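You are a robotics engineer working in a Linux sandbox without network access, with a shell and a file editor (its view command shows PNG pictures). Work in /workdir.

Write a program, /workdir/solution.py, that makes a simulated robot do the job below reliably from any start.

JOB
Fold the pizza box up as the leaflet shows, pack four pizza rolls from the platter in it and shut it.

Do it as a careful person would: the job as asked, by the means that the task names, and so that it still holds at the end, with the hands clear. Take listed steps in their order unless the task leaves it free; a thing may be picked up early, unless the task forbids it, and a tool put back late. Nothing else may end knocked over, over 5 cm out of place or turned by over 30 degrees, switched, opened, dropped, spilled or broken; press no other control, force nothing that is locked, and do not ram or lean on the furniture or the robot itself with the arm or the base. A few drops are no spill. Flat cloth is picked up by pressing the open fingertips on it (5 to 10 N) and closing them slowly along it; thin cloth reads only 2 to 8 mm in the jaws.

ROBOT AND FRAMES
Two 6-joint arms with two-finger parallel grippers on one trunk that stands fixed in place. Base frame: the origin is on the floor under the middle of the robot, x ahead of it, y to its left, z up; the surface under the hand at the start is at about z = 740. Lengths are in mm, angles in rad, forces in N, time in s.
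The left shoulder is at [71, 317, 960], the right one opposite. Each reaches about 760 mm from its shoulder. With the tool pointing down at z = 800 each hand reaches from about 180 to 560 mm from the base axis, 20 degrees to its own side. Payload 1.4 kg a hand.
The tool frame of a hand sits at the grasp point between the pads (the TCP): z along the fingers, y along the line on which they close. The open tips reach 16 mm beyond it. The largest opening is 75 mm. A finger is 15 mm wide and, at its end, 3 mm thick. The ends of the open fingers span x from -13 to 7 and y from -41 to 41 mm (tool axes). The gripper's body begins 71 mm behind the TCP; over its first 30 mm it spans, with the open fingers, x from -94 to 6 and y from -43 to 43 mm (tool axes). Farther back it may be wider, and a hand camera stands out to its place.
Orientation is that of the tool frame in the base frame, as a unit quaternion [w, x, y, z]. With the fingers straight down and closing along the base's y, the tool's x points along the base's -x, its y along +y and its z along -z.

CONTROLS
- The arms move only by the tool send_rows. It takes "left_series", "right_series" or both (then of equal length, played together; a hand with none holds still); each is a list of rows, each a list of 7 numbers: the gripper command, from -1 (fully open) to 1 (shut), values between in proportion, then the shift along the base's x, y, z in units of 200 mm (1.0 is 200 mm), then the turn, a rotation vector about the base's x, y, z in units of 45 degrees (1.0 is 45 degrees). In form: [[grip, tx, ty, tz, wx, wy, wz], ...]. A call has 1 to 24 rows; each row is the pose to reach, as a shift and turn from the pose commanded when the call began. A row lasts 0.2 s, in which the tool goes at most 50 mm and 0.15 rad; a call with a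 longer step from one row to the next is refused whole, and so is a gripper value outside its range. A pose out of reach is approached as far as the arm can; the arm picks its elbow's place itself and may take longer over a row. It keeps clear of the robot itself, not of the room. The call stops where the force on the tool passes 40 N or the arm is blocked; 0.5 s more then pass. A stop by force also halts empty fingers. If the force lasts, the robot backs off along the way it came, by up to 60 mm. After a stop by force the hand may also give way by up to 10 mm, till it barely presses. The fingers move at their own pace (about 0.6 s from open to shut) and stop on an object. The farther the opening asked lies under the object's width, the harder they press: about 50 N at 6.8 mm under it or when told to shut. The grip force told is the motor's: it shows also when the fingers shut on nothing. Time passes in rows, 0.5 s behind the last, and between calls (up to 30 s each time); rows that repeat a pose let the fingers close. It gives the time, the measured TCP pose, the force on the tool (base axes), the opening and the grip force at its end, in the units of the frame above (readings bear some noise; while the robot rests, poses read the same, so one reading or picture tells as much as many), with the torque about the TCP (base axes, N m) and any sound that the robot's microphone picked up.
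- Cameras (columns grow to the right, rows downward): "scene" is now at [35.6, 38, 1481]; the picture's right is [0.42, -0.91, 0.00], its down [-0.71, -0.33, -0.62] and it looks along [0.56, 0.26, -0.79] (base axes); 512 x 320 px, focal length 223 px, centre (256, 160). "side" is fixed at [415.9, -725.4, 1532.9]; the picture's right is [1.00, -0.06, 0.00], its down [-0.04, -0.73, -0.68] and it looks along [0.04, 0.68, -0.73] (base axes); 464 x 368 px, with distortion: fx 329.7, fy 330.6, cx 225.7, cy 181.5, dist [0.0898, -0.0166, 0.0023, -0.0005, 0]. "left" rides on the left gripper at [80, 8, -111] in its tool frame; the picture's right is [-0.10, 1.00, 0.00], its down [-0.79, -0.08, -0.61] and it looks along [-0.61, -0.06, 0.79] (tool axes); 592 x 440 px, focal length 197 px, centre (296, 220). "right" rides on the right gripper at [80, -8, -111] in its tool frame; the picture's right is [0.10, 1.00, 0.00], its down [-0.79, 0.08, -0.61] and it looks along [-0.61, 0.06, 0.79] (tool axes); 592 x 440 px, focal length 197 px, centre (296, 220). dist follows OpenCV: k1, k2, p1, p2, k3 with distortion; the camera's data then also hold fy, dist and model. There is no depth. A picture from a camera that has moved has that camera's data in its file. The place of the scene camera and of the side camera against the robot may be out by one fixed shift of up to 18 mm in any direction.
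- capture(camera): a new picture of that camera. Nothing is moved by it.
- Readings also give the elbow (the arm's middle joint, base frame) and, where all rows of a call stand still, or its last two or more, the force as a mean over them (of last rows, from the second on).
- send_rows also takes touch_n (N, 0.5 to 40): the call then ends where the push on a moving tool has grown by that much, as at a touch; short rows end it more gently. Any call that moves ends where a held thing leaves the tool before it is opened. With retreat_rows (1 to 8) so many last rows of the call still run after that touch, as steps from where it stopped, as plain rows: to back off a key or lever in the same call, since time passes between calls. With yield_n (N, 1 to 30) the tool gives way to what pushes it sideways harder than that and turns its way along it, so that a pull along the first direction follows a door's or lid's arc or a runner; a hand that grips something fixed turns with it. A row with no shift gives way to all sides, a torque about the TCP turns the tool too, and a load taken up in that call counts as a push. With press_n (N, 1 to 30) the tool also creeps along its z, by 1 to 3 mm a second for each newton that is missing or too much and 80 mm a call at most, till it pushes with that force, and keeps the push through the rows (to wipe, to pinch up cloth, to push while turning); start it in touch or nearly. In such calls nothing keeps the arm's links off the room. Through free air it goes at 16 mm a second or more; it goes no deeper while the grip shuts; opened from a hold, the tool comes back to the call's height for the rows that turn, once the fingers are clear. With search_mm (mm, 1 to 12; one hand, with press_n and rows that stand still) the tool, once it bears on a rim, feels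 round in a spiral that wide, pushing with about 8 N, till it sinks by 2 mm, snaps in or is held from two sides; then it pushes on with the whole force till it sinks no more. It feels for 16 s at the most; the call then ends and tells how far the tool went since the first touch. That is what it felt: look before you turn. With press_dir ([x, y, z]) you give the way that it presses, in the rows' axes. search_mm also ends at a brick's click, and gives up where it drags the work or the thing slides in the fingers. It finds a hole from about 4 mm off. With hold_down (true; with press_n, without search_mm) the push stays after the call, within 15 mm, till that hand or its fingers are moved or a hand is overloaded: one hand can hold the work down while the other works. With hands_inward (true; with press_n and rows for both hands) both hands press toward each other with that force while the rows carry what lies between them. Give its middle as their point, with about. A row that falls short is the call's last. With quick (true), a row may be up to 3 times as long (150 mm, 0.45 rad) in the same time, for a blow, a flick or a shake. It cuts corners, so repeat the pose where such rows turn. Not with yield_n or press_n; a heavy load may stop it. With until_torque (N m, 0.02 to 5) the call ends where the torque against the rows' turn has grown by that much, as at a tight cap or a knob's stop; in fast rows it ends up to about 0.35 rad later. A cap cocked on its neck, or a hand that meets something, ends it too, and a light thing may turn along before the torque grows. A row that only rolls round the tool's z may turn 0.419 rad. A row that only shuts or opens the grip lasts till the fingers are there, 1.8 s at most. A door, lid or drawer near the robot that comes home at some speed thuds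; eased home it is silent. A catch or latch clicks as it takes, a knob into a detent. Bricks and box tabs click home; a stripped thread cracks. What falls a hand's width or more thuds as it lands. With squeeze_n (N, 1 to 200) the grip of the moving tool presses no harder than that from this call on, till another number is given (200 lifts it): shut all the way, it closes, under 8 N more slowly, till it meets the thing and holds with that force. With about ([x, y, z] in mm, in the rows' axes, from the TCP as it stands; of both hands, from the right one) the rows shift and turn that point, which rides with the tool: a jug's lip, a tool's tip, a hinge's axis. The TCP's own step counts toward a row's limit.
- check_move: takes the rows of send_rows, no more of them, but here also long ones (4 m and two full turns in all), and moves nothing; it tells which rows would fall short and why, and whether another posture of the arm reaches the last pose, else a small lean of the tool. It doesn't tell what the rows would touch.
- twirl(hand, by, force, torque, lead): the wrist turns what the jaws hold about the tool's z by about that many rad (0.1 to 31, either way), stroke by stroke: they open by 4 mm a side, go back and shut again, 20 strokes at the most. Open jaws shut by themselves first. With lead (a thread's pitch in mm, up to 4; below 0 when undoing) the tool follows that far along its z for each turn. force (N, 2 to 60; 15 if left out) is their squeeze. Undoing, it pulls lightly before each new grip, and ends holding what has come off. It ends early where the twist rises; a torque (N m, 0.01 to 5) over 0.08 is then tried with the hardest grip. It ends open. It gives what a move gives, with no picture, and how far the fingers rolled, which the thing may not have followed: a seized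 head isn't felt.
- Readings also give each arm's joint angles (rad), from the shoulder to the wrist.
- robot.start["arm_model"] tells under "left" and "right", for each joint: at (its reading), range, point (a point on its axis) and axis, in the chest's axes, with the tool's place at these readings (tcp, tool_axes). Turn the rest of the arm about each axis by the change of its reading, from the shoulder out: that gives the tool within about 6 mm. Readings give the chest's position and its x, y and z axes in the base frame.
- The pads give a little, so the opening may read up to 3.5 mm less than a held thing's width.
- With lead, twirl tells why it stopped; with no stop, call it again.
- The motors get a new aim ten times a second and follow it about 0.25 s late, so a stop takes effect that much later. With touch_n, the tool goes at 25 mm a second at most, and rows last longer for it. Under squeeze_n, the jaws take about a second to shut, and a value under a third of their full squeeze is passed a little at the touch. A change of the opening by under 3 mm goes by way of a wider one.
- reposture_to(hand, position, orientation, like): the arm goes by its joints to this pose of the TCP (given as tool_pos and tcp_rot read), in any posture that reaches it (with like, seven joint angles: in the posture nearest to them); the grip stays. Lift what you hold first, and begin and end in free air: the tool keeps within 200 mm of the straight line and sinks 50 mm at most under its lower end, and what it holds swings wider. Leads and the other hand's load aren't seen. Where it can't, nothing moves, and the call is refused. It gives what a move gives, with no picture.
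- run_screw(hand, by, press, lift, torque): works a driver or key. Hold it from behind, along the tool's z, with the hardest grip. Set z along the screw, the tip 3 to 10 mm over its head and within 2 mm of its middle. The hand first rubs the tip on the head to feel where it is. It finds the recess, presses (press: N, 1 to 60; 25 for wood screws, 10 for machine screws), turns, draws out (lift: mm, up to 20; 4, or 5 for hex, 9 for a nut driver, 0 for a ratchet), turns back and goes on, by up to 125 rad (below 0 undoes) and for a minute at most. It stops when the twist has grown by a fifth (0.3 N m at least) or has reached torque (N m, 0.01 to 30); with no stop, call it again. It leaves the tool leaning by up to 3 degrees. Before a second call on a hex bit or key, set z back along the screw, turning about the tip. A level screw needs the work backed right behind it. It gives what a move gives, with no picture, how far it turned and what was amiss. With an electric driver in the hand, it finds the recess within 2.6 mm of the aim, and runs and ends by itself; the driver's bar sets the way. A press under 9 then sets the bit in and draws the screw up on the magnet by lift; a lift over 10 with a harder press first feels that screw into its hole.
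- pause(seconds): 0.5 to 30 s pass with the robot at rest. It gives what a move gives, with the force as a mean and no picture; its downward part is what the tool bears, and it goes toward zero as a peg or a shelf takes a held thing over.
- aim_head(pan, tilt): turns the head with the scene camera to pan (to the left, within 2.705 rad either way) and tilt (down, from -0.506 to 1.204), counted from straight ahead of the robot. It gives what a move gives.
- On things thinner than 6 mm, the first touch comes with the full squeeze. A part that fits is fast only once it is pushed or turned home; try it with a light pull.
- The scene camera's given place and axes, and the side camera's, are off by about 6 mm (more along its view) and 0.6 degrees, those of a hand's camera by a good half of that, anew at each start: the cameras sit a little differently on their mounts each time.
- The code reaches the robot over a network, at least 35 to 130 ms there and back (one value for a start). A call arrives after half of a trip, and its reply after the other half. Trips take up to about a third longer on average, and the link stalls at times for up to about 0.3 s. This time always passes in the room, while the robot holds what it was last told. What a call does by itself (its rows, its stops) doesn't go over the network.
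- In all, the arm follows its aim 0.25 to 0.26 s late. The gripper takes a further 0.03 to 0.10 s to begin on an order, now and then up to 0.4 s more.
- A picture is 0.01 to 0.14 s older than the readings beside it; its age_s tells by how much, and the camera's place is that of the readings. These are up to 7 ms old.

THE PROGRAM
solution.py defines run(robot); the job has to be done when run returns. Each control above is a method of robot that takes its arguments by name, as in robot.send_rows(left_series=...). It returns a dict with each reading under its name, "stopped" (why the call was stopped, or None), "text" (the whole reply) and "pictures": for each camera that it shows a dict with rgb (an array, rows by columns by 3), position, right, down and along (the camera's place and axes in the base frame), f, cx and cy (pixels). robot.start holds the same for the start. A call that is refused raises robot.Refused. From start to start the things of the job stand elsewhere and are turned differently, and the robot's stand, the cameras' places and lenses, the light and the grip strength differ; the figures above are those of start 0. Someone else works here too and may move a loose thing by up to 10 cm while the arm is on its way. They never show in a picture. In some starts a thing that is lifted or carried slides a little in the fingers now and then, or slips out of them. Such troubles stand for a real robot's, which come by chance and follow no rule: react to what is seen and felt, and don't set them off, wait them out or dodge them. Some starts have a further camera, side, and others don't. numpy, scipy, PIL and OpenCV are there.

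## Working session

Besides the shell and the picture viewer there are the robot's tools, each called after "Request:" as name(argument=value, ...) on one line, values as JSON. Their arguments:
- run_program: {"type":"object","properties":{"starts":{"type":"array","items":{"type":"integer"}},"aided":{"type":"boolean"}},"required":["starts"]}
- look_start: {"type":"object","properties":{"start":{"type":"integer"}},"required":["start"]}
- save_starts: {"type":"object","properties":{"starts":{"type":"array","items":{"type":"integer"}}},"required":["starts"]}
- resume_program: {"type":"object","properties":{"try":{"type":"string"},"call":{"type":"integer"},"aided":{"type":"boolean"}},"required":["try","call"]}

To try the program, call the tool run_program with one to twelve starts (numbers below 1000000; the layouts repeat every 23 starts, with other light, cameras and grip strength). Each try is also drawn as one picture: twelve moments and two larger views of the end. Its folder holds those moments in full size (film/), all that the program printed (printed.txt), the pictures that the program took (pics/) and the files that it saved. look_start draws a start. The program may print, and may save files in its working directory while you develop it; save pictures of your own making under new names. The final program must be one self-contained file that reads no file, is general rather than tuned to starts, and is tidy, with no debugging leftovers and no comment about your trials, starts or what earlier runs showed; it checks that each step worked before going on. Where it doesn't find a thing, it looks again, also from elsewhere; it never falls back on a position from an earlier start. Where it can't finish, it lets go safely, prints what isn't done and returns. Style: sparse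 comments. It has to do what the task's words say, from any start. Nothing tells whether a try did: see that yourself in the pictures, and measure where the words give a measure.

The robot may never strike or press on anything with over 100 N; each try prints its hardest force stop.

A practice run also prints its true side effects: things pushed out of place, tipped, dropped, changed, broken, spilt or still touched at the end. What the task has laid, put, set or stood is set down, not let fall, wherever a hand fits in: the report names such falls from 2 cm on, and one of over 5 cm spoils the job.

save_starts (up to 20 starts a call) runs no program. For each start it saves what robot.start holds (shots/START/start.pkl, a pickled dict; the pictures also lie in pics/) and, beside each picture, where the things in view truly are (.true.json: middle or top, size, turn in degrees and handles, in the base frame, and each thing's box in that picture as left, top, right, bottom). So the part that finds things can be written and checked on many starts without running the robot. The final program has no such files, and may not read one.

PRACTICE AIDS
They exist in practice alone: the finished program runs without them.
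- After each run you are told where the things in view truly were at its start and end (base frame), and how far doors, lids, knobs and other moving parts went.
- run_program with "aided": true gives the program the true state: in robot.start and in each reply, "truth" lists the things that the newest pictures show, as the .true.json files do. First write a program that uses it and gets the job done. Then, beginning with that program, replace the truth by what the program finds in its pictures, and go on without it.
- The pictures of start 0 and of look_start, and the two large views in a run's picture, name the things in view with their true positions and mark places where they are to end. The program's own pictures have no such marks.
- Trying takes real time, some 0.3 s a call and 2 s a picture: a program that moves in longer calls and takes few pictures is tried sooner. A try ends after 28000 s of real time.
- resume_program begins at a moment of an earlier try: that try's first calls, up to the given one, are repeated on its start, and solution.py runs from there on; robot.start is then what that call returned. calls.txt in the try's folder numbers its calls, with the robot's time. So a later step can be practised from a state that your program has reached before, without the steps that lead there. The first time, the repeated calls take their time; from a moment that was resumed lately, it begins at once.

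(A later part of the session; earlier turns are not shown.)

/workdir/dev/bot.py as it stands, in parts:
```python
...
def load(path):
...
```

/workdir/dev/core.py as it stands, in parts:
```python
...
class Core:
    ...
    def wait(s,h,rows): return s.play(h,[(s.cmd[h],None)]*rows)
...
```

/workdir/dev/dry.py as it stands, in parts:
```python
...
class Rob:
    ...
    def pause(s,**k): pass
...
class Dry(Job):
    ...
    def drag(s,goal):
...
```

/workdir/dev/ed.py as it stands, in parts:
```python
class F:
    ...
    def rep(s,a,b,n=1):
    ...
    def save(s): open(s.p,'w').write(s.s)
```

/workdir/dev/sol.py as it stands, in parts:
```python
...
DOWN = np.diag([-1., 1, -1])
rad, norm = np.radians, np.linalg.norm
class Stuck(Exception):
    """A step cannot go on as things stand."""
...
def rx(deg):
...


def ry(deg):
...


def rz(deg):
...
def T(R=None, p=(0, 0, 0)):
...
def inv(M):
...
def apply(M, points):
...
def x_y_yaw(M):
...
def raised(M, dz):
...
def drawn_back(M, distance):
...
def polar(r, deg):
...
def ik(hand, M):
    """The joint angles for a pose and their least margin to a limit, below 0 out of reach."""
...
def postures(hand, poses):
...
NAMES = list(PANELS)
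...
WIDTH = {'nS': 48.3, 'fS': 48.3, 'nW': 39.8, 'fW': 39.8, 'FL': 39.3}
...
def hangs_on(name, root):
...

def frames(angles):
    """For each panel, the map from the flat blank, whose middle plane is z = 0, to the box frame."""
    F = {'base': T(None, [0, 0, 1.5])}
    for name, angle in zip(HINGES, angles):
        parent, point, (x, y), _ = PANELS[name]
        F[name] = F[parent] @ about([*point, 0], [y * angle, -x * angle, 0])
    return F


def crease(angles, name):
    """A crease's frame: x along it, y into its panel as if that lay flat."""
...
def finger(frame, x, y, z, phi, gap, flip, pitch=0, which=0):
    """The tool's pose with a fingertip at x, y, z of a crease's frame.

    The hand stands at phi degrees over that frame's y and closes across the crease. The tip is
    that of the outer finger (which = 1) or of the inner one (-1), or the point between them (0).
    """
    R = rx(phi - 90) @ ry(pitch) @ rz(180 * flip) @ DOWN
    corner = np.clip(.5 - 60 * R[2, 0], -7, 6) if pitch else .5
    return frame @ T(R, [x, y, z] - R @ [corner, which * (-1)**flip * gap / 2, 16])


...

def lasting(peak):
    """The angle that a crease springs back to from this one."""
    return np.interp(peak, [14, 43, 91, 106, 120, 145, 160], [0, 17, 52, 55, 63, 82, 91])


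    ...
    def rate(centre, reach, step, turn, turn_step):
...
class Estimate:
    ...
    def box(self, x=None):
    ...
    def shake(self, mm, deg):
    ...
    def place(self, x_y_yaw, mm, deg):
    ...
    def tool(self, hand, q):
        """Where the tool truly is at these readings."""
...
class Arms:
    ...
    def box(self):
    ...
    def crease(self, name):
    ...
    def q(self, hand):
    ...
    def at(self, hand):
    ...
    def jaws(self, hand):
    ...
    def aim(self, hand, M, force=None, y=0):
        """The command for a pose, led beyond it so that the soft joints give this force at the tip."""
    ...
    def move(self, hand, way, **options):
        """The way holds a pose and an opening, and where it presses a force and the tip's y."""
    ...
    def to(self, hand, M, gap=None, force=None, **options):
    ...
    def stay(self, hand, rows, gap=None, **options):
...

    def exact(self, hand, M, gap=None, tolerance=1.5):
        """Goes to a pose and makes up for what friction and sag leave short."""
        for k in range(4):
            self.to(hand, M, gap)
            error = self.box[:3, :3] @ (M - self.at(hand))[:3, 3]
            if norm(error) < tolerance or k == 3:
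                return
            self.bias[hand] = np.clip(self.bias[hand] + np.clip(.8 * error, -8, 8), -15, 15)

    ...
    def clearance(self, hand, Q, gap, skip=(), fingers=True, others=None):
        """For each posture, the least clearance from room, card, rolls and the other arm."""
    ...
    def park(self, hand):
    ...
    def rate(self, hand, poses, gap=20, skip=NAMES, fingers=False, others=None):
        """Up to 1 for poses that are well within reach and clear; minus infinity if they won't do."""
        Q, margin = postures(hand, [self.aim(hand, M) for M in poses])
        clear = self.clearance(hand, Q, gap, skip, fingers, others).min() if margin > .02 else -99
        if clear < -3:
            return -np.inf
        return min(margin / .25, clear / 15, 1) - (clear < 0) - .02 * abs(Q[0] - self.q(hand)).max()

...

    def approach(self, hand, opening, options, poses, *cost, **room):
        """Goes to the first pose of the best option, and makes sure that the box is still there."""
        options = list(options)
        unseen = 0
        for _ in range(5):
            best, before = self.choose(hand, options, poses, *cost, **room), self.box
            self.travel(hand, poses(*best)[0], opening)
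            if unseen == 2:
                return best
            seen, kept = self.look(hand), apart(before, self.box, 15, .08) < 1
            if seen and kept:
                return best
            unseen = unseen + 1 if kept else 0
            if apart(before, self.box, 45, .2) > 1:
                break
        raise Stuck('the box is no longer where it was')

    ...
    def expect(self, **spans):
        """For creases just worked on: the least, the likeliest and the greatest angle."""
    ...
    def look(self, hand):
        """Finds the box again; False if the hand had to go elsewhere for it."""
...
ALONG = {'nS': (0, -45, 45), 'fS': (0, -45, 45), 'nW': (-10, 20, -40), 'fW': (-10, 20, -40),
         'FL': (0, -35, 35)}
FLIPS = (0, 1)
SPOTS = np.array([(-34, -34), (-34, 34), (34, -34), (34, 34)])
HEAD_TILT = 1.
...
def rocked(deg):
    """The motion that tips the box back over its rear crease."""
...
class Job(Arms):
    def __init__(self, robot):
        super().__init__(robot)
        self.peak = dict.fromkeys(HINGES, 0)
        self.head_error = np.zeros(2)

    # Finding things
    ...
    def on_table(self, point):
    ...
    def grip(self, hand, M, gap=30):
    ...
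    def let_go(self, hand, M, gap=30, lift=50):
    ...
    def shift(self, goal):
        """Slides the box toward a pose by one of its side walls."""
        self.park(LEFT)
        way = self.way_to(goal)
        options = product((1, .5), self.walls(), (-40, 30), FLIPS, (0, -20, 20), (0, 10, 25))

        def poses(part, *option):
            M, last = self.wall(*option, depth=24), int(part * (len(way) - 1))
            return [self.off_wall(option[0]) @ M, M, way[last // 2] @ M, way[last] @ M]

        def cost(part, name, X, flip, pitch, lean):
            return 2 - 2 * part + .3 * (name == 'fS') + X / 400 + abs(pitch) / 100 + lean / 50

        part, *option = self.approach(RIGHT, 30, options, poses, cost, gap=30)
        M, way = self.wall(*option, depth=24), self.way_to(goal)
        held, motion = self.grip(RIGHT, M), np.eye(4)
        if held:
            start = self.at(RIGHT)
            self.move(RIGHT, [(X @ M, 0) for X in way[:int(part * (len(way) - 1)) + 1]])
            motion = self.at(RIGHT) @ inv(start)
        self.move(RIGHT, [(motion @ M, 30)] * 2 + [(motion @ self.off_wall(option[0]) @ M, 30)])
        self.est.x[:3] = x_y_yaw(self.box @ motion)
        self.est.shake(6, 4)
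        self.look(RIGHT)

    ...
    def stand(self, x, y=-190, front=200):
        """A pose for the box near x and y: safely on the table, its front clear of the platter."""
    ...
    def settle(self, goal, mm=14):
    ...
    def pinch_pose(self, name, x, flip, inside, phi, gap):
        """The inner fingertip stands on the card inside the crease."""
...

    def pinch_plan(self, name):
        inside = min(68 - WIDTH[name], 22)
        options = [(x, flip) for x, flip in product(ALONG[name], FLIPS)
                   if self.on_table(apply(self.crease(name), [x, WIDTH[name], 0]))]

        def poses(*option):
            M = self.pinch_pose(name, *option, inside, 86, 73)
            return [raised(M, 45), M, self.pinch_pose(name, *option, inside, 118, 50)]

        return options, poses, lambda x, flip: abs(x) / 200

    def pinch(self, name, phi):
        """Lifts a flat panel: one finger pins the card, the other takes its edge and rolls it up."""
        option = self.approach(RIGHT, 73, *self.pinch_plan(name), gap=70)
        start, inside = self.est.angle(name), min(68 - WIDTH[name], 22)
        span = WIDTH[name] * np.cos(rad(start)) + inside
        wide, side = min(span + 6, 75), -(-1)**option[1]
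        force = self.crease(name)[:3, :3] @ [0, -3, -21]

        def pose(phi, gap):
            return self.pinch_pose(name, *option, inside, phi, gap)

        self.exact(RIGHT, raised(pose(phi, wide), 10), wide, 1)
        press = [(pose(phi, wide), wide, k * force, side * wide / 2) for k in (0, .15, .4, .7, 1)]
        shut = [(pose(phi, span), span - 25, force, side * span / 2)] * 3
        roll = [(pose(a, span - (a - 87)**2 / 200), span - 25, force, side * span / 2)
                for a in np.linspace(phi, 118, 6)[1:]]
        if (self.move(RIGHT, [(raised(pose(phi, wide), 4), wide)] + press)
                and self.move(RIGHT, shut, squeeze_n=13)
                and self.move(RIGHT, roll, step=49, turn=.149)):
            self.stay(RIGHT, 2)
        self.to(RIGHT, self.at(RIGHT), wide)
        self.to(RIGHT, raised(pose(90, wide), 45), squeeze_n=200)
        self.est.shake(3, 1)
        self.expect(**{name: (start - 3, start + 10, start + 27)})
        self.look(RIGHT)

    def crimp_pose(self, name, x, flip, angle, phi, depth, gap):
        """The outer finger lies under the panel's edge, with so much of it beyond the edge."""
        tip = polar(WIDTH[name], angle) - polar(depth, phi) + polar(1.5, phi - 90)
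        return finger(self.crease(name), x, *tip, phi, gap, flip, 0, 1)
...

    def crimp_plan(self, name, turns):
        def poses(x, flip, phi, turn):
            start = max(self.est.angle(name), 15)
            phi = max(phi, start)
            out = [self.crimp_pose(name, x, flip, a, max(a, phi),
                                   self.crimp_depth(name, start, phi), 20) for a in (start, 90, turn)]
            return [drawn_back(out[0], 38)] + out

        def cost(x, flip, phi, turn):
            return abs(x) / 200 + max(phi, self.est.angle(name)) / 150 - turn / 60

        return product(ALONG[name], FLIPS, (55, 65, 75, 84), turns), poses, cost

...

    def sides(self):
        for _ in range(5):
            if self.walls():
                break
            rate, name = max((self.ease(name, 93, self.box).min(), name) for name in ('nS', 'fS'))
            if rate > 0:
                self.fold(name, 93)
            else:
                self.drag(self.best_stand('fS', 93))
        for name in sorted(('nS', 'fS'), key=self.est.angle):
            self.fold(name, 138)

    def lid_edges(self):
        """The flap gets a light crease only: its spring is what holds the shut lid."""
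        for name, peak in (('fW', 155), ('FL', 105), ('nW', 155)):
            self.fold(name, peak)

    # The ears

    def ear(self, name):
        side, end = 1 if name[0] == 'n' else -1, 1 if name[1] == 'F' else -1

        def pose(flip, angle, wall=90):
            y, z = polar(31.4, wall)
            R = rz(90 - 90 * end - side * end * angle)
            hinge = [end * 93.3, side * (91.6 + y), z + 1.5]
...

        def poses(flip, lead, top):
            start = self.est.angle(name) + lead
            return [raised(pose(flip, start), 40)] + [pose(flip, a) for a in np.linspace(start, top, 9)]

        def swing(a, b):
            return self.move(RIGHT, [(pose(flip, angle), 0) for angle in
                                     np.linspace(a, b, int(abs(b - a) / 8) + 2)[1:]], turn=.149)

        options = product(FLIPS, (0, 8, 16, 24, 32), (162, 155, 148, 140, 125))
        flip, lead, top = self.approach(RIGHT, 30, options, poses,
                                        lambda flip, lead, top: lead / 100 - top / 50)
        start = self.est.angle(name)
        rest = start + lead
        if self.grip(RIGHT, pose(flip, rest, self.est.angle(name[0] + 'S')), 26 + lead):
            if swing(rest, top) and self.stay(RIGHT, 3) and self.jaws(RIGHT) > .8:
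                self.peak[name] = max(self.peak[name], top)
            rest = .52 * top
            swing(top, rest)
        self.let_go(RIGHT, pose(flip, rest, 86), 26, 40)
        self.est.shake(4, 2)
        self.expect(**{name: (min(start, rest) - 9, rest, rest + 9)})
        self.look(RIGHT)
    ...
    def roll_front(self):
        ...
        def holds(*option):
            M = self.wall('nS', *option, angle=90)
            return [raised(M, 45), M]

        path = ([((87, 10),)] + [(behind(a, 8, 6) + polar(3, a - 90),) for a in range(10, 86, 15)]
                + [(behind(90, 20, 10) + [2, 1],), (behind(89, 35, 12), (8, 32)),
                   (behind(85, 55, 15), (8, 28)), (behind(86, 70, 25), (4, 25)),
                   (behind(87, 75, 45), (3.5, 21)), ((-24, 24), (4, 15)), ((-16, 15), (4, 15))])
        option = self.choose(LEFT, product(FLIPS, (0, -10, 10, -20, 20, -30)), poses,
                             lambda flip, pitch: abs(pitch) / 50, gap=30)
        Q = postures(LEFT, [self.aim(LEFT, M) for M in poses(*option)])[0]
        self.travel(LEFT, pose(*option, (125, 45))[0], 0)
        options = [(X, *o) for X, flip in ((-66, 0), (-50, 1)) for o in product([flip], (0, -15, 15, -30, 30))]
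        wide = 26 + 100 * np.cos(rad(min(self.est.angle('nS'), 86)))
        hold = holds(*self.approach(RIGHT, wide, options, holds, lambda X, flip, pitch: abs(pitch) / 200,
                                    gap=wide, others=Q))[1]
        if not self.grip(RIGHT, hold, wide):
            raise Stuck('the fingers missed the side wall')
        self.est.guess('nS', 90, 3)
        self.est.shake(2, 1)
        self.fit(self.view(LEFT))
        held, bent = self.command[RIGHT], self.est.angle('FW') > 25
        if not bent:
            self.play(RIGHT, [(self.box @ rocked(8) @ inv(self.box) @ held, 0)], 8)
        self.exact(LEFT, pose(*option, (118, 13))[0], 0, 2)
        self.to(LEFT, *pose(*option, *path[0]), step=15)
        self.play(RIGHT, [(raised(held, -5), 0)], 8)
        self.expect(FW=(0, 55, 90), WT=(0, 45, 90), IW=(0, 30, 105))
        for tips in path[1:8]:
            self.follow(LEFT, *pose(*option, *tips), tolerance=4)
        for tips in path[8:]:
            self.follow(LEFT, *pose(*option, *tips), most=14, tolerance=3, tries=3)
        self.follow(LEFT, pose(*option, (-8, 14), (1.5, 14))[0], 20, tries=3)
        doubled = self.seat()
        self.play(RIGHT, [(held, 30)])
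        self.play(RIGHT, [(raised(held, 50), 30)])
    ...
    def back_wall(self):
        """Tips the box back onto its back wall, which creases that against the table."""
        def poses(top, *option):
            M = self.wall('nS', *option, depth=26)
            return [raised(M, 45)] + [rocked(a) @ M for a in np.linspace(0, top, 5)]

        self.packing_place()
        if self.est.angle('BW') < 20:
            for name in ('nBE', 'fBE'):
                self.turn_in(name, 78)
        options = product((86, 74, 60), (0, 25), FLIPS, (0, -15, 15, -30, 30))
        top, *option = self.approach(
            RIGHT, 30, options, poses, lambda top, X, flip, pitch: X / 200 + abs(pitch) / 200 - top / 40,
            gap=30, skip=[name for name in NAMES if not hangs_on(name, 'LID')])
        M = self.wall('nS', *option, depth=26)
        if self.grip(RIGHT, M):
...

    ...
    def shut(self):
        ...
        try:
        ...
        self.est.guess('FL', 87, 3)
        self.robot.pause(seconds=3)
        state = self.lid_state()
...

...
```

```bash
cd /workdir; grep -n "def squeeze" -A48 dev/job.py | cut -c1-220; cat dev/ed.py; cat dev/dry.py | head -70; grep -n "back_wall" runs/072*/trace.txt | cut -c1-200 | tail -22
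```

```text
53:    def squeeze(s,n,peak,top=122,N=22,hold=3):
54-        w=WIDTH[n[-1]]; Hf=lambda:crease(s.ang,n); edge=w*np.cos(rad(s.e.ang(n)))+1.5; d=min(68-edge,40); g=d+edge; t=top-90
55-        pose=lambda x,fl,phi,g:finger(Hf(),x,-d,1.5,phi,g,fl,0,-1); end=(1.5+d*np.sin(rad(peak))+1.5*np.cos(rad(peak)))/np.sin(rad(peak-t))
56-        h=R_; o=s.reach(h,itertools.product(SPAN[n[-1]],(0,1)),lambda *o:[up(pose(*o,95,75),60),pose(*o,95,75),pose(*o,top,50)],75,lambda o:abs(o[0])/200,70)
57-        y=-side(o[1]); F=Hf()[:3,:3]@[0,-2,-N]; F2=Hf()[:3,:3]@[0,-6,-N]; s.show=[n]; print('squeeze',n,o,'d',round(d),'end',round(end,1))
58-        s.exact(h,up(pose(*o,95,75),10),75,2); s.move(h,[(pose(*o,95,75),75,F*k,y*37) for k in(0,.3,.65,1)])
59-        s.move(h,[(pose(*o,u,k),k,F,y*k/2) for u,k in zip(np.linspace(95,top,6),np.linspace(70,g-5,6))]); s.say('rolled',h,Hf(),y)
60-        ks=np.linspace(g-9,end-1.5,int((g-end-8)/4)); s.move(h,[(pose(*o,top,k),k,F2,y*k/2) for k in ks]); s.say('shut',h,Hf(),y); s.last=s.r.pause(seconds=hold); s.note(s.last); s.say('held',h,Hf(),y)
61-        s.move(h,[(pose(*o,top,k),k,F,y*k/2) for k in np.linspace(end+5,g-5,5)]+[(pose(*o,100,70),70)]); s.to(h,up(pose(*o,95,70),60))
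62-        s.e.shake(4,2); s.look(h,**{n:(s.e.ang(n)-4,peak*.55,97)})
63-    def shift(s,goal,n='nS',x=-45):
64-        w=WIDTH['S']; pose=lambda fl,p,lean:finger(crease(s.ang,n),x,*pol(w-24,s.e.ang(n)),s.e.ang(n)+lean,0,fl,p,0)
65-        def way():
66-            D=inv(s.B)@goal; return [blend(np.eye(4),D,t) for t in np.linspace(0,1,int(max(np.linalg.norm(D[:3,3])/15,abs(logr(D[:3,:3])[2])/.06))+2)]
67-        W=way(); make=lambda *o:[up(pose(*o),45)]+[X@pose(*o) for X in(W[0],W[len(W)//2],W[-1])]
68-        h=R_; o=s.reach(h,itertools.product((0,1),(0,-20,20),(0,10)),make,30,lambda o:abs(o[1])/100+o[2]/50,30)
69-        M=pose(*o); s.exact(h,M,30,1.5); s.move(h,[(M,0)]*2); A=s.at(h)
70-        s.move(h,[(X@M,0) for X in way()[1:]]); s.show=[n]; s.say('shifted',h); C=s.at(h)@inv(A); N=s.B@C
71-        s.to(h,C@M,30); s.to(h,up(C@M,45)); s.e.x[:3]=[*N[:2,3],np.arctan2(N[1,0],N[0,0])]; s.e.shake(6,4); s.look(h)
72-    def fold(s,n,goal):
73-        phis=itertools.cycle((86,85.2,86.8,86,84.5,87.5)); squeezed=0
74-        for k in range(12):
75-            a=s.e.ang(n)
76-            if a>=goal or squeezed and a>goal-6: return
77-            if a<15: s.pinch(n,phi=next(phis))
78-            elif a<52:
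79-                if not s.crimp(n): s.pinch(n,phi=next(phis))
80-            else: s.squeeze(n,158); squeezed+=1
81-        raise Stuck(n)
82-    def ear(s,n):
83-        m=1 if n[0]=='n' else -1; e=1 if n[1]=='F' else -1; h=R_
84-        def pose(fl,a,wall=90):
85-            y,z=pol(31.4,wall); R=rz(90-90*e-m*e*a)
86-            return T(R@rz(180*fl)@DOWN,[e*93.3,m*(91.6+y),z+1.5]+R@[45 if fl else 37,0,16])
87-        make=lambda fl,lead,top:[up(pose(fl,s.e.ang(n)+lead),40)]+[pose(fl,a) for a in np.linspace(s.e.ang(n)+lead,top,9)]
88-        fl,lead,top=s.reach(h,itertools.product((0,1),(0,8,16,24),(162,155,148,140,125,110)),make,30,lambda o:o[1]/100-o[2]/50)
89-        a0=s.e.ang(n)+lead; M=pose(fl,a0,s.e.ang(n[0]+'S')); g=26+lead; s.exact(h,M,g,1.5); s.move(h,[(M,0)]*2); s.show=[n,n[0]+'S']; held=s.jaws(h)>.8; rest=a0
90-        if held:
91-            s.move(h,[(pose(fl,a),0) for a in np.linspace(a0,top,int((top-a0)/8)+2)],turn=.149); s.wait(h,8); s.say(f'{n} {fl} {lead} {top}',h); rest=top*.52
92-            s.move(h,[(pose(fl,a),0) for a in np.linspace(top,rest,int((top-rest)/8)+2)[1:]],turn=.149)
93-        M=pose(fl,rest,86); s.to(h,M,26); s.to(h,up(M,40))
94-        s.e.shake(4,2); s.look(h,**{n:(a0-lead-3,rest,rest+9)}); print('ear',n,s.e.ang(n).round(),s.now(n))
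95-    def settle(s,goal,tol=18):
96-        for k in range(3):
97-            D=inv(s.B)@goal
98-            if np.linalg.norm(D[:2,3])<tol and abs(logr(D[:3,:3])[2])<rad(5): return
99-            s.shift(goal)
100-    def hold(s):
101-        pose=lambda fl,phi,p,z=1.5:finger(crease(s.ang,'FW'),0,86,z,phi,0,fl,p,0)
class F:
    def __init__(s,p): s.p='/workdir/src/'+{'a':'a_geometry','b':'b_vision','c':'c_arms','d':'d_job'}[p]+'.py'; s.s=open(s.p).read()
    def rep(s,a,b,n=1):
        assert s.s.count(a)==n,(a,s.s.count(a)); s.s=s.s.replace(a,b); s.save(); return s
    def span(s,a,b,new):
        i=s.s.index(a); j=s.s.index(b,i+1); s.s=s.s[:i]+new+s.s[j:]; s.save(); return s
    def save(s): open(s.p,'w').write(s.s)
"""kinematic dry run: no physics, no pictures"""
import sys,pickle,glob,json,traceback,time; sys.path.insert(0,'/workdir/dev'); sys.dont_write_bytecode=True
import sol
from sol import *
np.set_printoptions(precision=1,suppress=True,linewidth=220,legacy='1.25')
EDGE=[286,210,278,286,254,218,258,290,218,314,348,246,204,324,272,200,236,278,330,272,278,266,276]
FOOT=[(720,660),(660,616),700,690,(680,708),(620,640),700,720,(736,676),752,754,660,640,802,690,(578,686),(626,666),(692,740),776,710,690,735,680]
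def names():
    f=sys._getframe(1); o=[]
    while f: o.append(f.f_code.co_name); f=f.f_back
    return o
class Rob:
    class Refused(Exception): pass
    def __init__(s,start): s.start=start; s.st={k:v for k,v in start.items() if k!='pictures'}; s.n=0; s.rows=0
    def aim_head(s,**k): pass
    def pause(s,**k): pass
    def send_rows(s,**k):
        h='left' if 'left_series' in k else 'right'; R=np.array(k[h+'_series']); A=s.job.command[h]; s.n+=1; s.rows+=len(R); prev=A
        for r in R:
            M=T(rotv(r[4:]*rad(45))@A[:3,:3],A[:3,3]+200*r[1:4]); assert apart(prev,M,50,.15)<=1; prev=M
        st=s.st=dict(s.st); st[h+'_tool_pos']=M[:3,3]; x,y,z,w=Rotation.from_matrix(M[:3,:3]).as_quat(); st[h+'_tcp_rot']=[w,x,y,z]
        N=names(); th=50 if 'carry' in N else 9 if 'seat' in N or 'press_tabs' in N else 3
        st[h+'_finger_gap']=max((1-R[-1,0])*37.5,th); st['stopped']=None; st['text']='click' if 'press_tabs' in N and 'let_go' not in N and 'grip' not in N and 'travel' not in N and 'exact' not in N else ''
        return st
class Dry(Job):
    def view(s,*a): return None
    def capture(s,c): return None
    def survey(s,hand,spots):
        for k,(X,Y,z,lean) in enumerate(spots):
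            try: s.viewpoint(hand,X,Y,z,(-lean,lean),range(20*k,360,60),75)
            except Stuck: print('   no survey spot',hand,k)
        s.est.eye[hand]=np.eye(4)
    def fit(s,v):
        N=names()
        if 'pinch' in N and 'approach' not in N:
            for n in s.unsure: s.est.guess(n,17,1)
        s.unsure={}; return True
    def follow(s,hand,M,gap=None,*a,**k): s.to(hand,M,gap); return 0
    def overview(s,pan=0):
        for h in HANDS: s.park(h)
        return None,None
    def find(s):
        s.overview(); s.survey(RIGHT,[(-20,0,50,0),(-130,20,90,20),(-230,30,90,20),(-30,30,70,20)])
    def squeeze(s,name,*a,**k):
        Job.squeeze(s,name,*a,**k); s.peak[name]=160; s.est.guess(name,88,1)
    def choose(s,hand,options,poses,cost=lambda *o:0,**room):
        options=list(options); best=Job.choose(s,hand,options,poses,cost,**room); r=s.rate(hand,poses(*best),**room); N=[n for n in names()[1:] if n not in('approach',)]
        if V or r<.15 and N[0]!='viewpoint': print('  ',N[0],hand[0],best,round(r,2))
        return best
    def route(s,hand,goal,gap):
        Q,spare=Job.route(s,hand,goal,gap)
        if spare<-2: print('   tight',names()[2:5],hand,round(spare))
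        return Q,spare
    def shift(s,goal):
        Job.shift(s,goal); print('  shift',s.est.x[:2].round(),round(np.degrees(s.est.x[2])-90))
    def drag(s,goal):
        Job.drag(s,goal); print('  drag',s.est.x[:2].round())
    def carry(s,roll,spot):
        print('  carry',roll,spot,s.plan_carry(roll,spot)) if V else 0
        s.target=roll; Job.carry(s,roll,spot); k=np.argmin([norm(p-roll) for p in s.in_box_frame(s.world)]); s.world[k]=apply(s.box,[*spot,0])[:2]
    def lid_state(s):
        s.park(LEFT); s.viewpoint(RIGHT,110,90,130,(-30,-15,15,30)); return dict(LID=92)
    def attempt(s,name,step):
        try: step(); return True
        except Stuck as e:
            print('  STUCK',name,e,'<'.join(f'{f.name}:{f.lineno}' for f in traceback.extract_tb(sys.exc_info()[2])[::-1] if f.filename.endswith('sol.py'))); return False
V='-v' in sys.argv
for L in [int(a) for a in sys.argv[1:] if a!='-v']:
    st=pickle.load(open(f'/workdir/shots/{L}/start.pkl','rb')); th=[t for f in glob.glob(f'/workdir/shots/{L}/pics/*.true.json') for t in (lambda d:d if isinstance(d,list) else d.get('things',d.get('truth')))(json.load(open(f)))]
    box=next(t for t in th if t['name']=='pizza box'); rolls={tuple(t['centre'][:2]) for t in th if t['name']=='pizza roll'}
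369:508 t717.2 travel:943<approach<back_wall r6 [17.9 91.2 75.4] g30.0/0 F[ 1. -1.  2.] box[ 382 -161  741],0,0 FW=90 IW=100 fBE=85 fFE=90 fS=89 nBE=84 nFE=90 nS=89 WT=79 
370:509 capture {'camera': 'right'} look:1067<approach<back_wall 
371:  look 82 r look:1067<approach<back_wall [141, 141, 141] n159 s0.82 hand[-0.5  0.9 -0.2] box[ 0.8 -0.7 -0.2]  
372:510 t718.8 exact:870<grip<back_wall r2 [17.9 91.5 34.5] g30.0/0 F[-3.  3.  4.] box[ 382 -161  741],0,0 FW=90 IW=99 fBE=85 fFE=90 fS=89 nBE=84 nFE=90 nS=89 WT=80 
373:511 t719.6 exact:870<grip<back_wall r1 [17.8 91.4 34.3] g30.0/0 F[-0.  2.  7.] box[ 382 -161  741],0,0 FW=90 IW=99 fBE=85 fFE=90 fS=89 nBE=84 nFE=90 nS=89 WT=80 
374:512 t720.4 exact:870<grip<back_wall r1 [18.3 91.8 34.4] g30.0/0 F[-2.  2.  9.] box[ 382 -161  741],0,0 FW=90 IW=99 fBE=85 fFE=90 fS=89 nBE=84 nFE=90 nS=89 WT=80 
375:513 t721.2 exact:870<grip<back_wall r1 [18.6 91.8 34.4] g30.0/0 F[-3.  3. 12.] box[ 382 -161  741],0,0 FW=90 IW=99 fBE=85 fFE=90 fS=89 nBE=84 nFE=90 nS=89 WT=80 
376:514 t722.2 grip:1181<back_wall r1 [17.6 89.2 34.9] g2.2/60 F[-1.  1. 10.] box[ 384 -161  746],1,2 FW=89 IW=97 fBE=85 fFE=90 fS=89 nBE=84 nFE=90 nS=92 WT=82 
377:515 t723.0 grip:1182<back_wall r1 [17.6 89.3 34.9] g2.2/60 F[-2.  1. 10.] box[ 384 -161  746],1,2 FW=89 IW=97 fBE=85 fFE=90 fS=89 nBE=84 nFE=90 nS=92 WT=82 
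378:516 t727.3 back_wall:1645 r18 [-85.6  90.1 117.1] g2.1/60 F[-2. -2. 13.] box[ 383 -229  825],0,61 BW=61 FW=90 IW=97 fFE=90 fS=89 nBE=87 nFE=90 nW=70 nS=89 WT=82 
379:517 t728.3 back_wall:1646 r2 [-85.4  90.3 117. ] g2.1/60 F[-1.  1. 12.] box[ 383 -229  825],0,60 BW=61 FW=90 IW=97 fFE=90 fS=89 nBE=87 nFE=90 nW=70 nS=89 WT=82 
380:518 t732.6 back_wall:1647 r18 [12.4 92.1 35.6] g2.1/60 F[-5.  4. 11.] box[ 381 -169  745],0,2 BW=18 FW=90 IW=97 fBE=86 fFE=90 fS=89 nBE=86 nFE=90 nS=89 WT=82 
381:519 t733.6 let_go:1186<back_wall r1 [11.3 95.3 36.6] g30.0/0 F[-1.  2. 10.] box[ 389 -169  741],0,0 BW=17 FW=90 IW=97 fBE=86 fFE=90 fS=89 nBE=86 nFE=90 nS=90 WT=82 
382:520 t734.6 let_go:1187<back_wall r2 [16.5 92.  63.4] g30.0/0 F[ 1. -0. -3.] box[ 389 -169  741],-1,0 BW=17 FW=89 IW=97 fBE=86 fFE=90 fS=89 nBE=86 nFE=90 nS=90 WT=82 
383:521 capture {'camera': 'right'} look:1067<back_wall 
384:  look 83 r look:1067<back_wall [108, 105, 109, 112, 111, 109] n135 s0.75 hand[-0.5 -0.6  0.1] box[ 4.5 -6.1 -0.7] BW:23/17 
```

```bash
cd /workdir; cat > tmp/q.py <<'E'
import sys; sys.path.insert(0,'dev')
from sol import *
import pickle
np.set_printoptions(precision=2,suppress=True,linewidth=200)
f=open('runs/072_start26/log.pkl','rb'); L=[]
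try:
    while 1: L.append(pickle.load(f))
except EOFError: pass
d=pickle.load(open('runs/072_start26/v82.pkl','rb')); est=d[0]
for n,kw,r in L:
    if n=='send_rows' and abs(r['t']-721.2)<.1:
        w,*xyz=r['right_tcp_rot']; A=T(Rotation.from_quat([*xyz,w]).as_matrix(),r['right_tool_pos']); q=ik(RIGHT,A)[0]
        M=inv(est.box())@est.tool(RIGHT,q); print(M,q); print(apply(M,[[-94,0,-71],[-48,0,-40],[80,0,-111],[0,0,16]]))
E
python3 tmp/q.py; ls runs/072_start26/ runs/072_start26/film | head -30 | tr '\n' ' '
```

```text
[[-0.86  0.01 -0.51 25.51]
 [ 0.02  1.   -0.02 90.69]
 [ 0.51 -0.02 -0.86 48.35]
 [ 0.    0.    0.    1.  ]] [ 0.95  0.77  1.78  0.96  1.89 -0.57]
[[142.53  90.25  61.84]
 [ 87.16  90.53  58.46]
 [ 12.91  93.85 184.56]
 [ 17.39  90.44  34.57]]
runs/072_start26/: calls.txt ck_back_wall.pkl ck_front.pkl ck_lid_edges.pkl ck_pack.pkl ck_shut.pkl film film.png log.pkl o35.png o36.png o37.png o38.png o39.png o40.png o41.png o42.png o43.png o44.png o45.png o46.png o47.png o48.png o49.png o50.png o51.png o52.png o53.png o54.png 
```

```bash
cd /workdir; cp -r src tmp/src_before_ctx; cat > tmp/e1.py <<'E'
import sys; sys.path.insert(0,'dev')
from ed import F
a=F('a')
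a.rep("""    that of the outer finger (which = 1) or of the inner one (-1), or the point between them (0).
    \"\"\"
    R = rx(phi - 90) @ ry(pitch) @ rz(180 * flip) @ DOWN""","""    that of the outer finger (which = 1) or of the inner one (-1), or the point between them (0).
    A pitch over 0 leans the hand along the crease, away from its camera's side.
    \"\"\"
    R = rx(phi - 90) @ rz(180 * flip) @ ry(pitch) @ DOWN""")
a.span("def lasting(peak):","np.interp(peak","""def lasting(peak, seconds=1):
    \"\"\"The angle that a crease springs back to when it has been held so long at this one.\"\"\"
    return peak * (.6 - .1 * np.exp(-seconds / 3))
@@""")
a.s=a.s[:a.s.index('@@')]+'\n'; a.save()
a.rep("""def frames(angles):""","""def branch(root):
    return [name for name in NAMES if hangs_on(name, root)]


def frames(angles):""")
c=F('c')
c.rep("""    def exact(self""","""    def wait(self, seconds):
        self.last = self.robot.pause(seconds=seconds)

    def exact(self""")
c.span("        Q, margin = postures(hand, [self.aim(hand, M) for M in poses])","    def approach(","""        if any(ik(hand, self.box @ M)[1] < -.2 for M in poses[::-1]):
            return -np.inf
        Q, margin = postures(hand, [self.aim(hand, M) for M in poses])
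        clear = self.clearance(hand, Q, gap, skip, fingers, others).min() if margin > .02 else -99
        if clear < -3:
            return -np.inf
        return min(margin / .25, clear / 15, 1) - (clear < 0) - .02 * abs(Q[0] - self.q(hand)).max()

    def choose(self, hand, options, poses, cost=lambda *option: 0, **room):
        top, best = -np.inf, None
        for option in sorted(options, key=lambda option: cost(*option)):
            if 1 - cost(*option) > top:
                score = self.rate(hand, poses(*option), **room) - cost(*option)
                if score > top:
                    top, best = score, option
        if best is None:
            raise Stuck('the place is out of reach')
        return best

""")
d=F('d')
d.rep("""FLIPS = (0, 1)
""","""PEAK = {'nS': 138, 'fS': 138, 'nW': 144, 'fW': 144, 'FL': 105}
FLIPS = (0, 1)
""")
d.rep("""        self.head_error = np.zeros(2)
""","""        self.bends = dict.fromkeys(PEAK, 0)
        self.head_error = np.zeros(2)
""")
d.span("    def pinch_plan(self, name):","    def sides(self):",'''    def pinch_plan(self, name):
        inside = min(68 - WIDTH[name], 22)

        def poses(*option):
            M = self.pinch_pose(name, *option, inside, 86, 73)
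            return [raised(M, 45), M, self.pinch_pose(name, *option, inside, 118, 50)]

        return self.pins(name, inside), poses, lambda x, flip: abs(x) / 200

    def pinch(self, name, phi):
        """Lifts a flat panel: one finger pins the card, the other takes its edge and rolls it up."""
        options, poses, cost = self.pinch_plan(name)
        option = self.approach(RIGHT, 73, options, poses,
                               lambda *o: cost(*o) + self.tried.count((name, o)) / 6, gap=70)
        self.tried.append((name, option))
        start, inside = self.est.angle(name), min(68 - WIDTH[name], 22)
        span = WIDTH[name] * np.cos(rad(start)) + inside
        wide, tight, side = min(span + 6, 75), WIDTH[name] - 13, -(-1)**option[1]
        force = self.crease(name)[:3, :3] @ [0, -3, -21]

        def pose(phi, gap):
            return self.pinch_pose(name, *option, inside, phi, gap)

        self.exact(RIGHT, raised(pose(phi, wide), 10), wide, 1)
        press = [(pose(phi, wide), wide, k * force, side * wide / 2) for k in (0, .15, .4, .7, 1)]
        shut = [(pose(phi, span), tight, force, side * span / 2)] * 3
        roll = [(pose(a, span - (a - 87)**2 / 200), tight, force, side * span / 2)
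                for a in np.linspace(phi, 118, 6)[1:]]
        if (self.move(RIGHT, [(raised(pose(phi, wide), 4), wide)] + press)
                and self.move(RIGHT, shut, squeeze_n=13)
                and self.move(RIGHT, roll, step=49, turn=.149) and self.jaws(RIGHT) > tight + 4):
            self.wait(4)
        self.to(RIGHT, self.at(RIGHT), wide)
        self.to(RIGHT, raised(pose(90, wide), 45), squeeze_n=200)
        self.est.shake(3, 1)
        self.expect(**{name: (start - 3, start + 10, start + 30)})
        self.look(RIGHT)

    def crimp_pose(self, name, x, flip, pitch, angle, phi, depth, gap):
        """The outer finger lies under the panel's edge, with so much of it beyond the edge."""
        tip = polar(WIDTH[name], angle) - polar(depth, phi) + polar(1.5, phi - 90)
        return finger(self.crease(name), x, *tip, phi, gap, flip, pitch, 1)

    def crimp_depth(self, name, start, phi):
        return min((WIDTH[name] * np.sin(rad(start)) - .5) / np.sin(rad(phi)), 18)

    def crimp_plan(self, name, least):
        start, peak = max(self.est.angle(name), 15), PEAK[name]
        turns = [peak] if name == 'FL' else [peak + 8, peak + 4, peak, 128, 112, 96]

        def poses(x, flip, pitch, phi, turn):
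            depth = self.crimp_depth(name, start, phi)
            out = [self.crimp_pose(name, x, flip, pitch, a, max(a, phi), depth, 20)
                   for a in (start, 90, turn)]
            return [drawn_back(out[0], 38)] + out

        def cost(x, flip, pitch, phi, turn):
            return abs(x) / 200 + abs(pitch) / 150 + phi / 150 - turn / 40 + .8 * (turn < peak)

        return (product(ALONG[name], FLIPS, (0, -20, 20, -40),
                        {max(phi, start) for phi in (55, 70, 84)},
                        [turn for turn in turns if turn >= least]), poses, cost)

    def crimp(self, name):
        """Grips a lifted panel, bends it far over and holds it there; False if the fingers missed."""
        *place, phi, turn = self.approach(RIGHT, 30, *self.crimp_plan(name, 0), skip=branch(name))
        start, seconds = max(self.est.angle(name), 12), .5 if name == 'FL' else 10
        phi = max(phi, start)
        depth = self.crimp_depth(name, start, phi)
        gap = min(depth * np.tan(rad(phi - start)) + 3, .8 * WIDTH[name])

        def pose(angle, gap=3):
            return self.crimp_pose(name, *place, angle, max(angle, phi), depth, gap)

        wide = T(None, self.crease(name)[:3, :3] @ [0, *polar(3, phi - 90)]) @ pose(start, gap + 7)
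        self.exact(RIGHT, drawn_back(wide, depth + 8), gap + 7)
        self.exact(RIGHT, wide, gap + 7, 1)
        self.move(RIGHT, [(pose(start, gap), 0)] * 2, squeeze_n=200)
        held, rest = self.jaws(RIGHT) > .8, lasting(turn, seconds + .5)
        if held:
            held = self.move(RIGHT, [(pose(a), 0) for a in np.linspace(start, turn, 12)[1:]])
            self.wait(seconds)
            held, back = held and .8 < self.jaws(RIGHT) < 5, max(rest, phi - 10)
            self.move(RIGHT, [(pose(a), 0) for a in np.linspace(turn, back, 6)[1:]])
            self.let_go(RIGHT, pose(back), 25, 45)
        else:
            self.to(RIGHT, drawn_back(pose(start, gap), 45), 30)
        self.est.shake(8, 3)
        self.expect(**{name: (rest - 21, rest, rest + 3) if held else (0, start, 81)})
        self.bends[name] += held and turn >= PEAK[name]
        self.look(RIGHT)
        return held

    def squeeze_span(self, name):
        """How far a standing panel's edge lies outside its crease, and the pinning finger inside."""
        edge = WIDTH[name] * np.cos(rad(max(self.est.angle(name), 55))) + 1.5
        return edge, min(68 - edge, 42)

    def squeeze_plan(self, name):
        inside = self.squeeze_span(name)[1]

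        def poses(*option):
            M = self.pinch_pose(name, *option, inside, 95, 75)
            return [raised(M, 60), M, self.pinch_pose(name, *option, inside, 122, 50)]

        return self.pins(name, inside), poses, lambda x, flip: abs(x) / 200

    def squeeze(self, name, top=122):
        """Pins the card inside a standing panel and shuts the jaws to lay the panel nearly flat."""
        option = self.approach(RIGHT, 75, *self.squeeze_plan(name), gap=70)
        (edge, inside), peak = self.squeeze_span(name), PEAK[name] + 14
        touch = inside + edge - 5
        end = ((1.5 + inside * np.sin(rad(peak)) + 1.5 * np.cos(rad(peak)))
               / np.sin(rad(peak - top + 90)))

        def row(phi, gap, share=1, inward=2):
            force = self.crease(name)[:3, :3] @ [0, -inward, -22] * share
            return (self.pinch_pose(name, *option, inside, phi, gap), gap, force,
                    -(-1)**option[1] * gap / 2)

        self.exact(RIGHT, raised(row(95, 75)[0], 10), 75, 2)
        roll = zip(np.linspace(95, top, 6), np.linspace(70, touch, 6))
        shut = np.linspace(touch - 4, end - 1.5, max(int((touch - end - 3) / 4), 2))
        done = (self.move(RIGHT, [row(95, 75, k) for k in (0, .3, .65, 1)], squeeze_n=200)
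                and self.move(RIGHT, [row(*r) for r in roll])
                and self.move(RIGHT, [row(top, gap, 1, 6) for gap in shut]))
        if done:
            self.wait(8)
            self.bends[name] += 1
        self.move(RIGHT, [row(top, gap, done) for gap in np.linspace(end + 5, touch, 5)]
                  + [row(100, 70)[:2]])
        self.to(RIGHT, raised(row(95, 70)[0], 60))
        self.est.shake(4, 2)
        self.expect(**{name: (39, 87, 99)})
        self.look(RIGHT)

    def creased(self, name):
        """The oftener a panel has been bent all the way, the less its looks count."""
        short = lasting(PEAK[name], 1 if name == 'FL' else 10) - self.est.angle(name)
        return self.bends[name] and short < 2 + 4 * self.bends[name]

    def access(self, plan, **room):
        """How well the right hand gets at a place, up to 0.6."""
        (options, poses, _), top = plan, -1
        for option in options:
            if top < .6:
                top = max(top, self.rate(RIGHT, poses(*option), **room))
        return min(top, .6)

    def ease(self, name, box):
        """With the box at this pose: how well the fingers get at a panel for each stage left."""
        kept, self.est = self.est, copy.deepcopy(self.est)
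        self.est.place(x_y_yaw(box), 1, 1)
        angle, rates = self.est.angle(name), []
        if angle < 15:
            rates.append(self.access(self.pinch_plan(name), gap=70))
        if angle < 58 or name == 'FL':
            rates.append(self.access(self.crimp_plan(name, [min(PEAK[name], 112)]), skip=branch(name)))
        if name != 'FL':
            rates.append(max(self.access(self.crimp_plan(name, [PEAK[name]]), skip=branch(name)),
                             self.access(self.squeeze_plan(name), gap=70) - .3))
        self.est = kept
        return np.array(rates)

    def best_stand(self, name):
        goals = [self.stand(x, y, 100 if self.est.locked else 200)
                 for x, y in product(range(355, 480, 12), (-190, -160))]
        rates = [self.ease(name, goal) for goal in goals]
        rates = np.reshape([r[0] + r.min() / 2 for r in rates], (-1, 2))
        rates[1:-1] = (rates[:-2] + 2 * rates[1:-1] + rates[2:]) / 4
        away = [abs(goal[0, 3] - 390) + abs(goal[1, 3] + 190) for goal in goals]
        return goals[np.argmax(rates.ravel() - np.divide(away, 600))]

    def walls(self):
        return [name for name in ('nS', 'fS') if self.est.angle(name) > 33]

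    def fold(self, name, enough):
        """Works on a panel, as suits its angle, till that is enough."""
        leans = cycle((86, 85.2, 86.8, 84.5, 87.5))
        for k in range(20):
            if enough(name):
                return
            self.park(LEFT)
            rates = self.ease(name, self.box)
            if self.walls() and (rates[0] < .1 or k == 0 and rates.min() < .25):
                self.settle(self.best_stand(name), 7)
            angle = self.est.angle(name)
            if angle < 15:
                self.pinch(name, next(leans))
            elif angle > 58 and name != 'FL' and (self.bends[name] % 2 or self.access(
                    self.crimp_plan(name, [PEAK[name]]), skip=branch(name)) < .1):
                self.squeeze(name)
            elif not self.crimp(name) and self.est.angle(name) < 30:
                self.pinch(name, next(leans))
        raise Stuck('a panel does not stay folded')

''')
d.rep("    def pinch_plan(self, name):","""    def pins(self, name, inside):
        return [(x, flip) for x, flip in product(ALONG[name], FLIPS)
                if self.on_table(apply(self.crease(name), [x, -inside, 0]))]

    def pinch_plan(self, name):""")
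d.rep("def crimp_plan(self, name, least):","def crimp_plan(self, name, turns):")
d.rep("""        turns = [peak] if name == 'FL' else [peak + 8, peak + 4, peak, 128, 112, 96]
""","")
d.rep("""                        {max(phi, start) for phi in (55, 70, 84)},
                        [turn for turn in turns if turn >= least]), poses, cost)""","""                        sorted({max(phi, start) for phi in (55, 70, 84)}), turns), poses, cost)""")
d.rep("""        *place, phi, turn = self.approach(RIGHT, 30, *self.crimp_plan(name, 0), skip=branch(name))
""","""        peak = PEAK[name]
        turns = [peak] if name == 'FL' else [peak + 8, peak + 4, peak, 128, 112, 96]
        *place, phi, turn = self.approach(RIGHT, 30, *self.crimp_plan(name, turns), skip=branch(name))
""")
d.rep("held and turn >= PEAK[name]","held and turn >= peak")
d.rep("        self.head_error = np.zeros(2)\n","        self.head_error, self.tried = np.zeros(2), []\n")
d.span("            rate, name = max((self.ease(name, 93","    # The ears",'''            rate, name = max((self.ease(name, self.box)[:2].min(), name) for name in ('nS', 'fS'))
            if rate > 0:
                self.fold(name, lambda name: self.walls())
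            else:
                self.drag(self.best_stand('fS'))
        for name in sorted(('nS', 'fS'), key=self.est.angle):
            self.fold(name, self.creased)

    def lid_edges(self):
        """The flap gets a light crease only: its spring is what holds the shut lid."""
        for name in ('fW', 'FL', 'nW'):
            self.fold(name, self.creased)

''')
d.rep("self.crimp_plan(name, [min(PEAK[name], 112)])","self.crimp_plan(name, [105])")
# ears
d.rep("""        def poses(flip, lead, top):
            start = self.est.angle(name) + lead
            return [raised(pose(flip, start), 40)] + [pose(flip, a) for a in np.linspace(start, top, 9)]
""","""        def astride(flip, lead):
            start, wall = self.est.angle(name), self.est.angle(name[0] + 'S')
            return T(pose(flip, start + lead)[:3, :3], pose(flip, start, wall)[:3, 3])

        def poses(flip, lead, top):
            M, start = astride(flip, lead), self.est.angle(name) + lead
            return [raised(M, 40), M] + [pose(flip, a) for a in np.linspace(start, top, 9)]
""")
d.span("        if self.grip(RIGHT, pose(flip, rest, self.est.angle(name[0]","        self.look(RIGHT)","""        M = pose(flip, rest, self.est.angle(name[0] + 'S'))
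        self.exact(RIGHT, raised(astride(flip, lead), 24), 32, 2)
        if lead:
            self.to(RIGHT, astride(flip, lead))
        held = self.grip(RIGHT, M, 32)
        if held:
            if swing(rest, top):
                self.wait(1)
                self.peak[name] = max(self.peak[name], top * (self.jaws(RIGHT) > .8))
            rest = lasting(top)
            swing(top, rest)
        self.let_go(RIGHT, pose(flip, rest, 86), 26, 40)
        self.est.shake(4, 2)
        self.expect(**{name: (rest - 18, rest, rest + 9) if held else (start - 9, start, rest + 9)})
""")
d.rep("(0, -10, 10, -20, 20, -30))","(0, -10, 10, -20, 20, -30, 30))")
d.rep("for o in product([flip], (0, -15, 15, -30, 30))]","for o in product([flip], (0, -15, 15, -30))]")
d.rep("self.expect(FW=(0, 55, 90), WT=(0, 45, 90), IW=(0, 30, 105))","self.expect(FW=(0, 57, 90), WT=(0, 38, 90), IW=(0, 6, 105))")
d.rep("options = product((86, 74, 60), (0, 25), FLIPS, (0, -15, 15, -30, 30))","options = product((86, 74, 62), (0, 25, -25), FLIPS, (0, -15, 15, -30, -40))")
d.rep("""lambda top, X, flip, pitch: X / 200 + abs(pitch) / 200 - top / 40,
            gap=30, skip=[name for name in NAMES if not hangs_on(name, 'LID')])""","""lambda top, X, flip, pitch: abs(X) / 200 + abs(pitch) / 200 - top / 24,
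            gap=30, skip=set(NAMES) - set(branch('LID')))""")
d.rep("""            self.stay(RIGHT, 2)
            self.move(RIGHT, [(rocked(a) @ M, 0)""","""            self.wait(3)
            self.move(RIGHT, [(rocked(a) @ M, 0)""")
d.rep("self.robot.pause(seconds=3)","self.wait(3)")
E
python3 tmp/e1.py && dev/cfg troubles=3 && sed -i 's/def pause(s,\*\*k): pass/def pause(s,**k): return s.st/; s/Job.squeeze(s,name,\*a,\*\*k); s.peak\[name\]=160; s.est.guess(name,88,1)/Job.squeeze(s,name,*a,**k); print("  squeeze",name)/' dev/dry.py && time OMP_NUM_THREADS=1 python3 dev/dry.py -v 3 | cut -c1-150 | grep -v viewpoint
```

```text
layout 3 [ 484. -270.] -43 edge 286 rolls 4
   pinch r (0, 0) 0.98
   crimp r (0, 0, -40, 70, 142) 0.97
   shift r (1, 'nS', -40, 0, 0, 0) 0.98
  shift [ 391. -190.] 0
   pinch r (0, 1) 0.97
   crimp r (0, 0, 0, 84, 146) 0.94
   ears l (0, 45, 0) 0.98
   ear r (0, 0, 162) 0.96
   ear r (1, 24, 162) 0.71
   ear r (1, 0, 162) 0.96
   ear r (0, 0, 162) 0.97
   roll_front l (0, -30) 0.98
   roll_front r (-50, 1, 15) 0.95
   press_tabs r (0,) 0.98
   pinch r (-10, 0) 0.98
   crimp r (-10, 1, 0, 84, 144) 0.94
   pinch r (0, 1) 0.98
   crimp r (0, 1, -20, 55, 105) 0.95
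   pinch r (-10, 1) 0.97
   crimp r (-10, 0, 20, 84, 128) 0.95
   squeeze r (-10, 1) 0.95
  squeeze nW
   shift r (1, 'nS', -40, 0, 0, 0) 0.96
  shift [ 360. -160.] 0
   back_wall r (62, 0, 0, 15) 0.95
  carry [ 338. -143.] [-34 -34] (34, -90, -135)
  carry [ 296. -228.] [-34  34] (24, -90, -135)
  carry [ 415. -181.] [ 34 -34] (24, -90, -135)
  carry [ 373. -265.] [34 34] (34, -90, -180)
   swing_lid r (1, -15) 0.91
   swing_lid l (0, 0) 0.42
All done.
  calls 299 rows 1658 cpu 13
real	0m13.731s
user	0m13.613s
sys	0m0.115s
```

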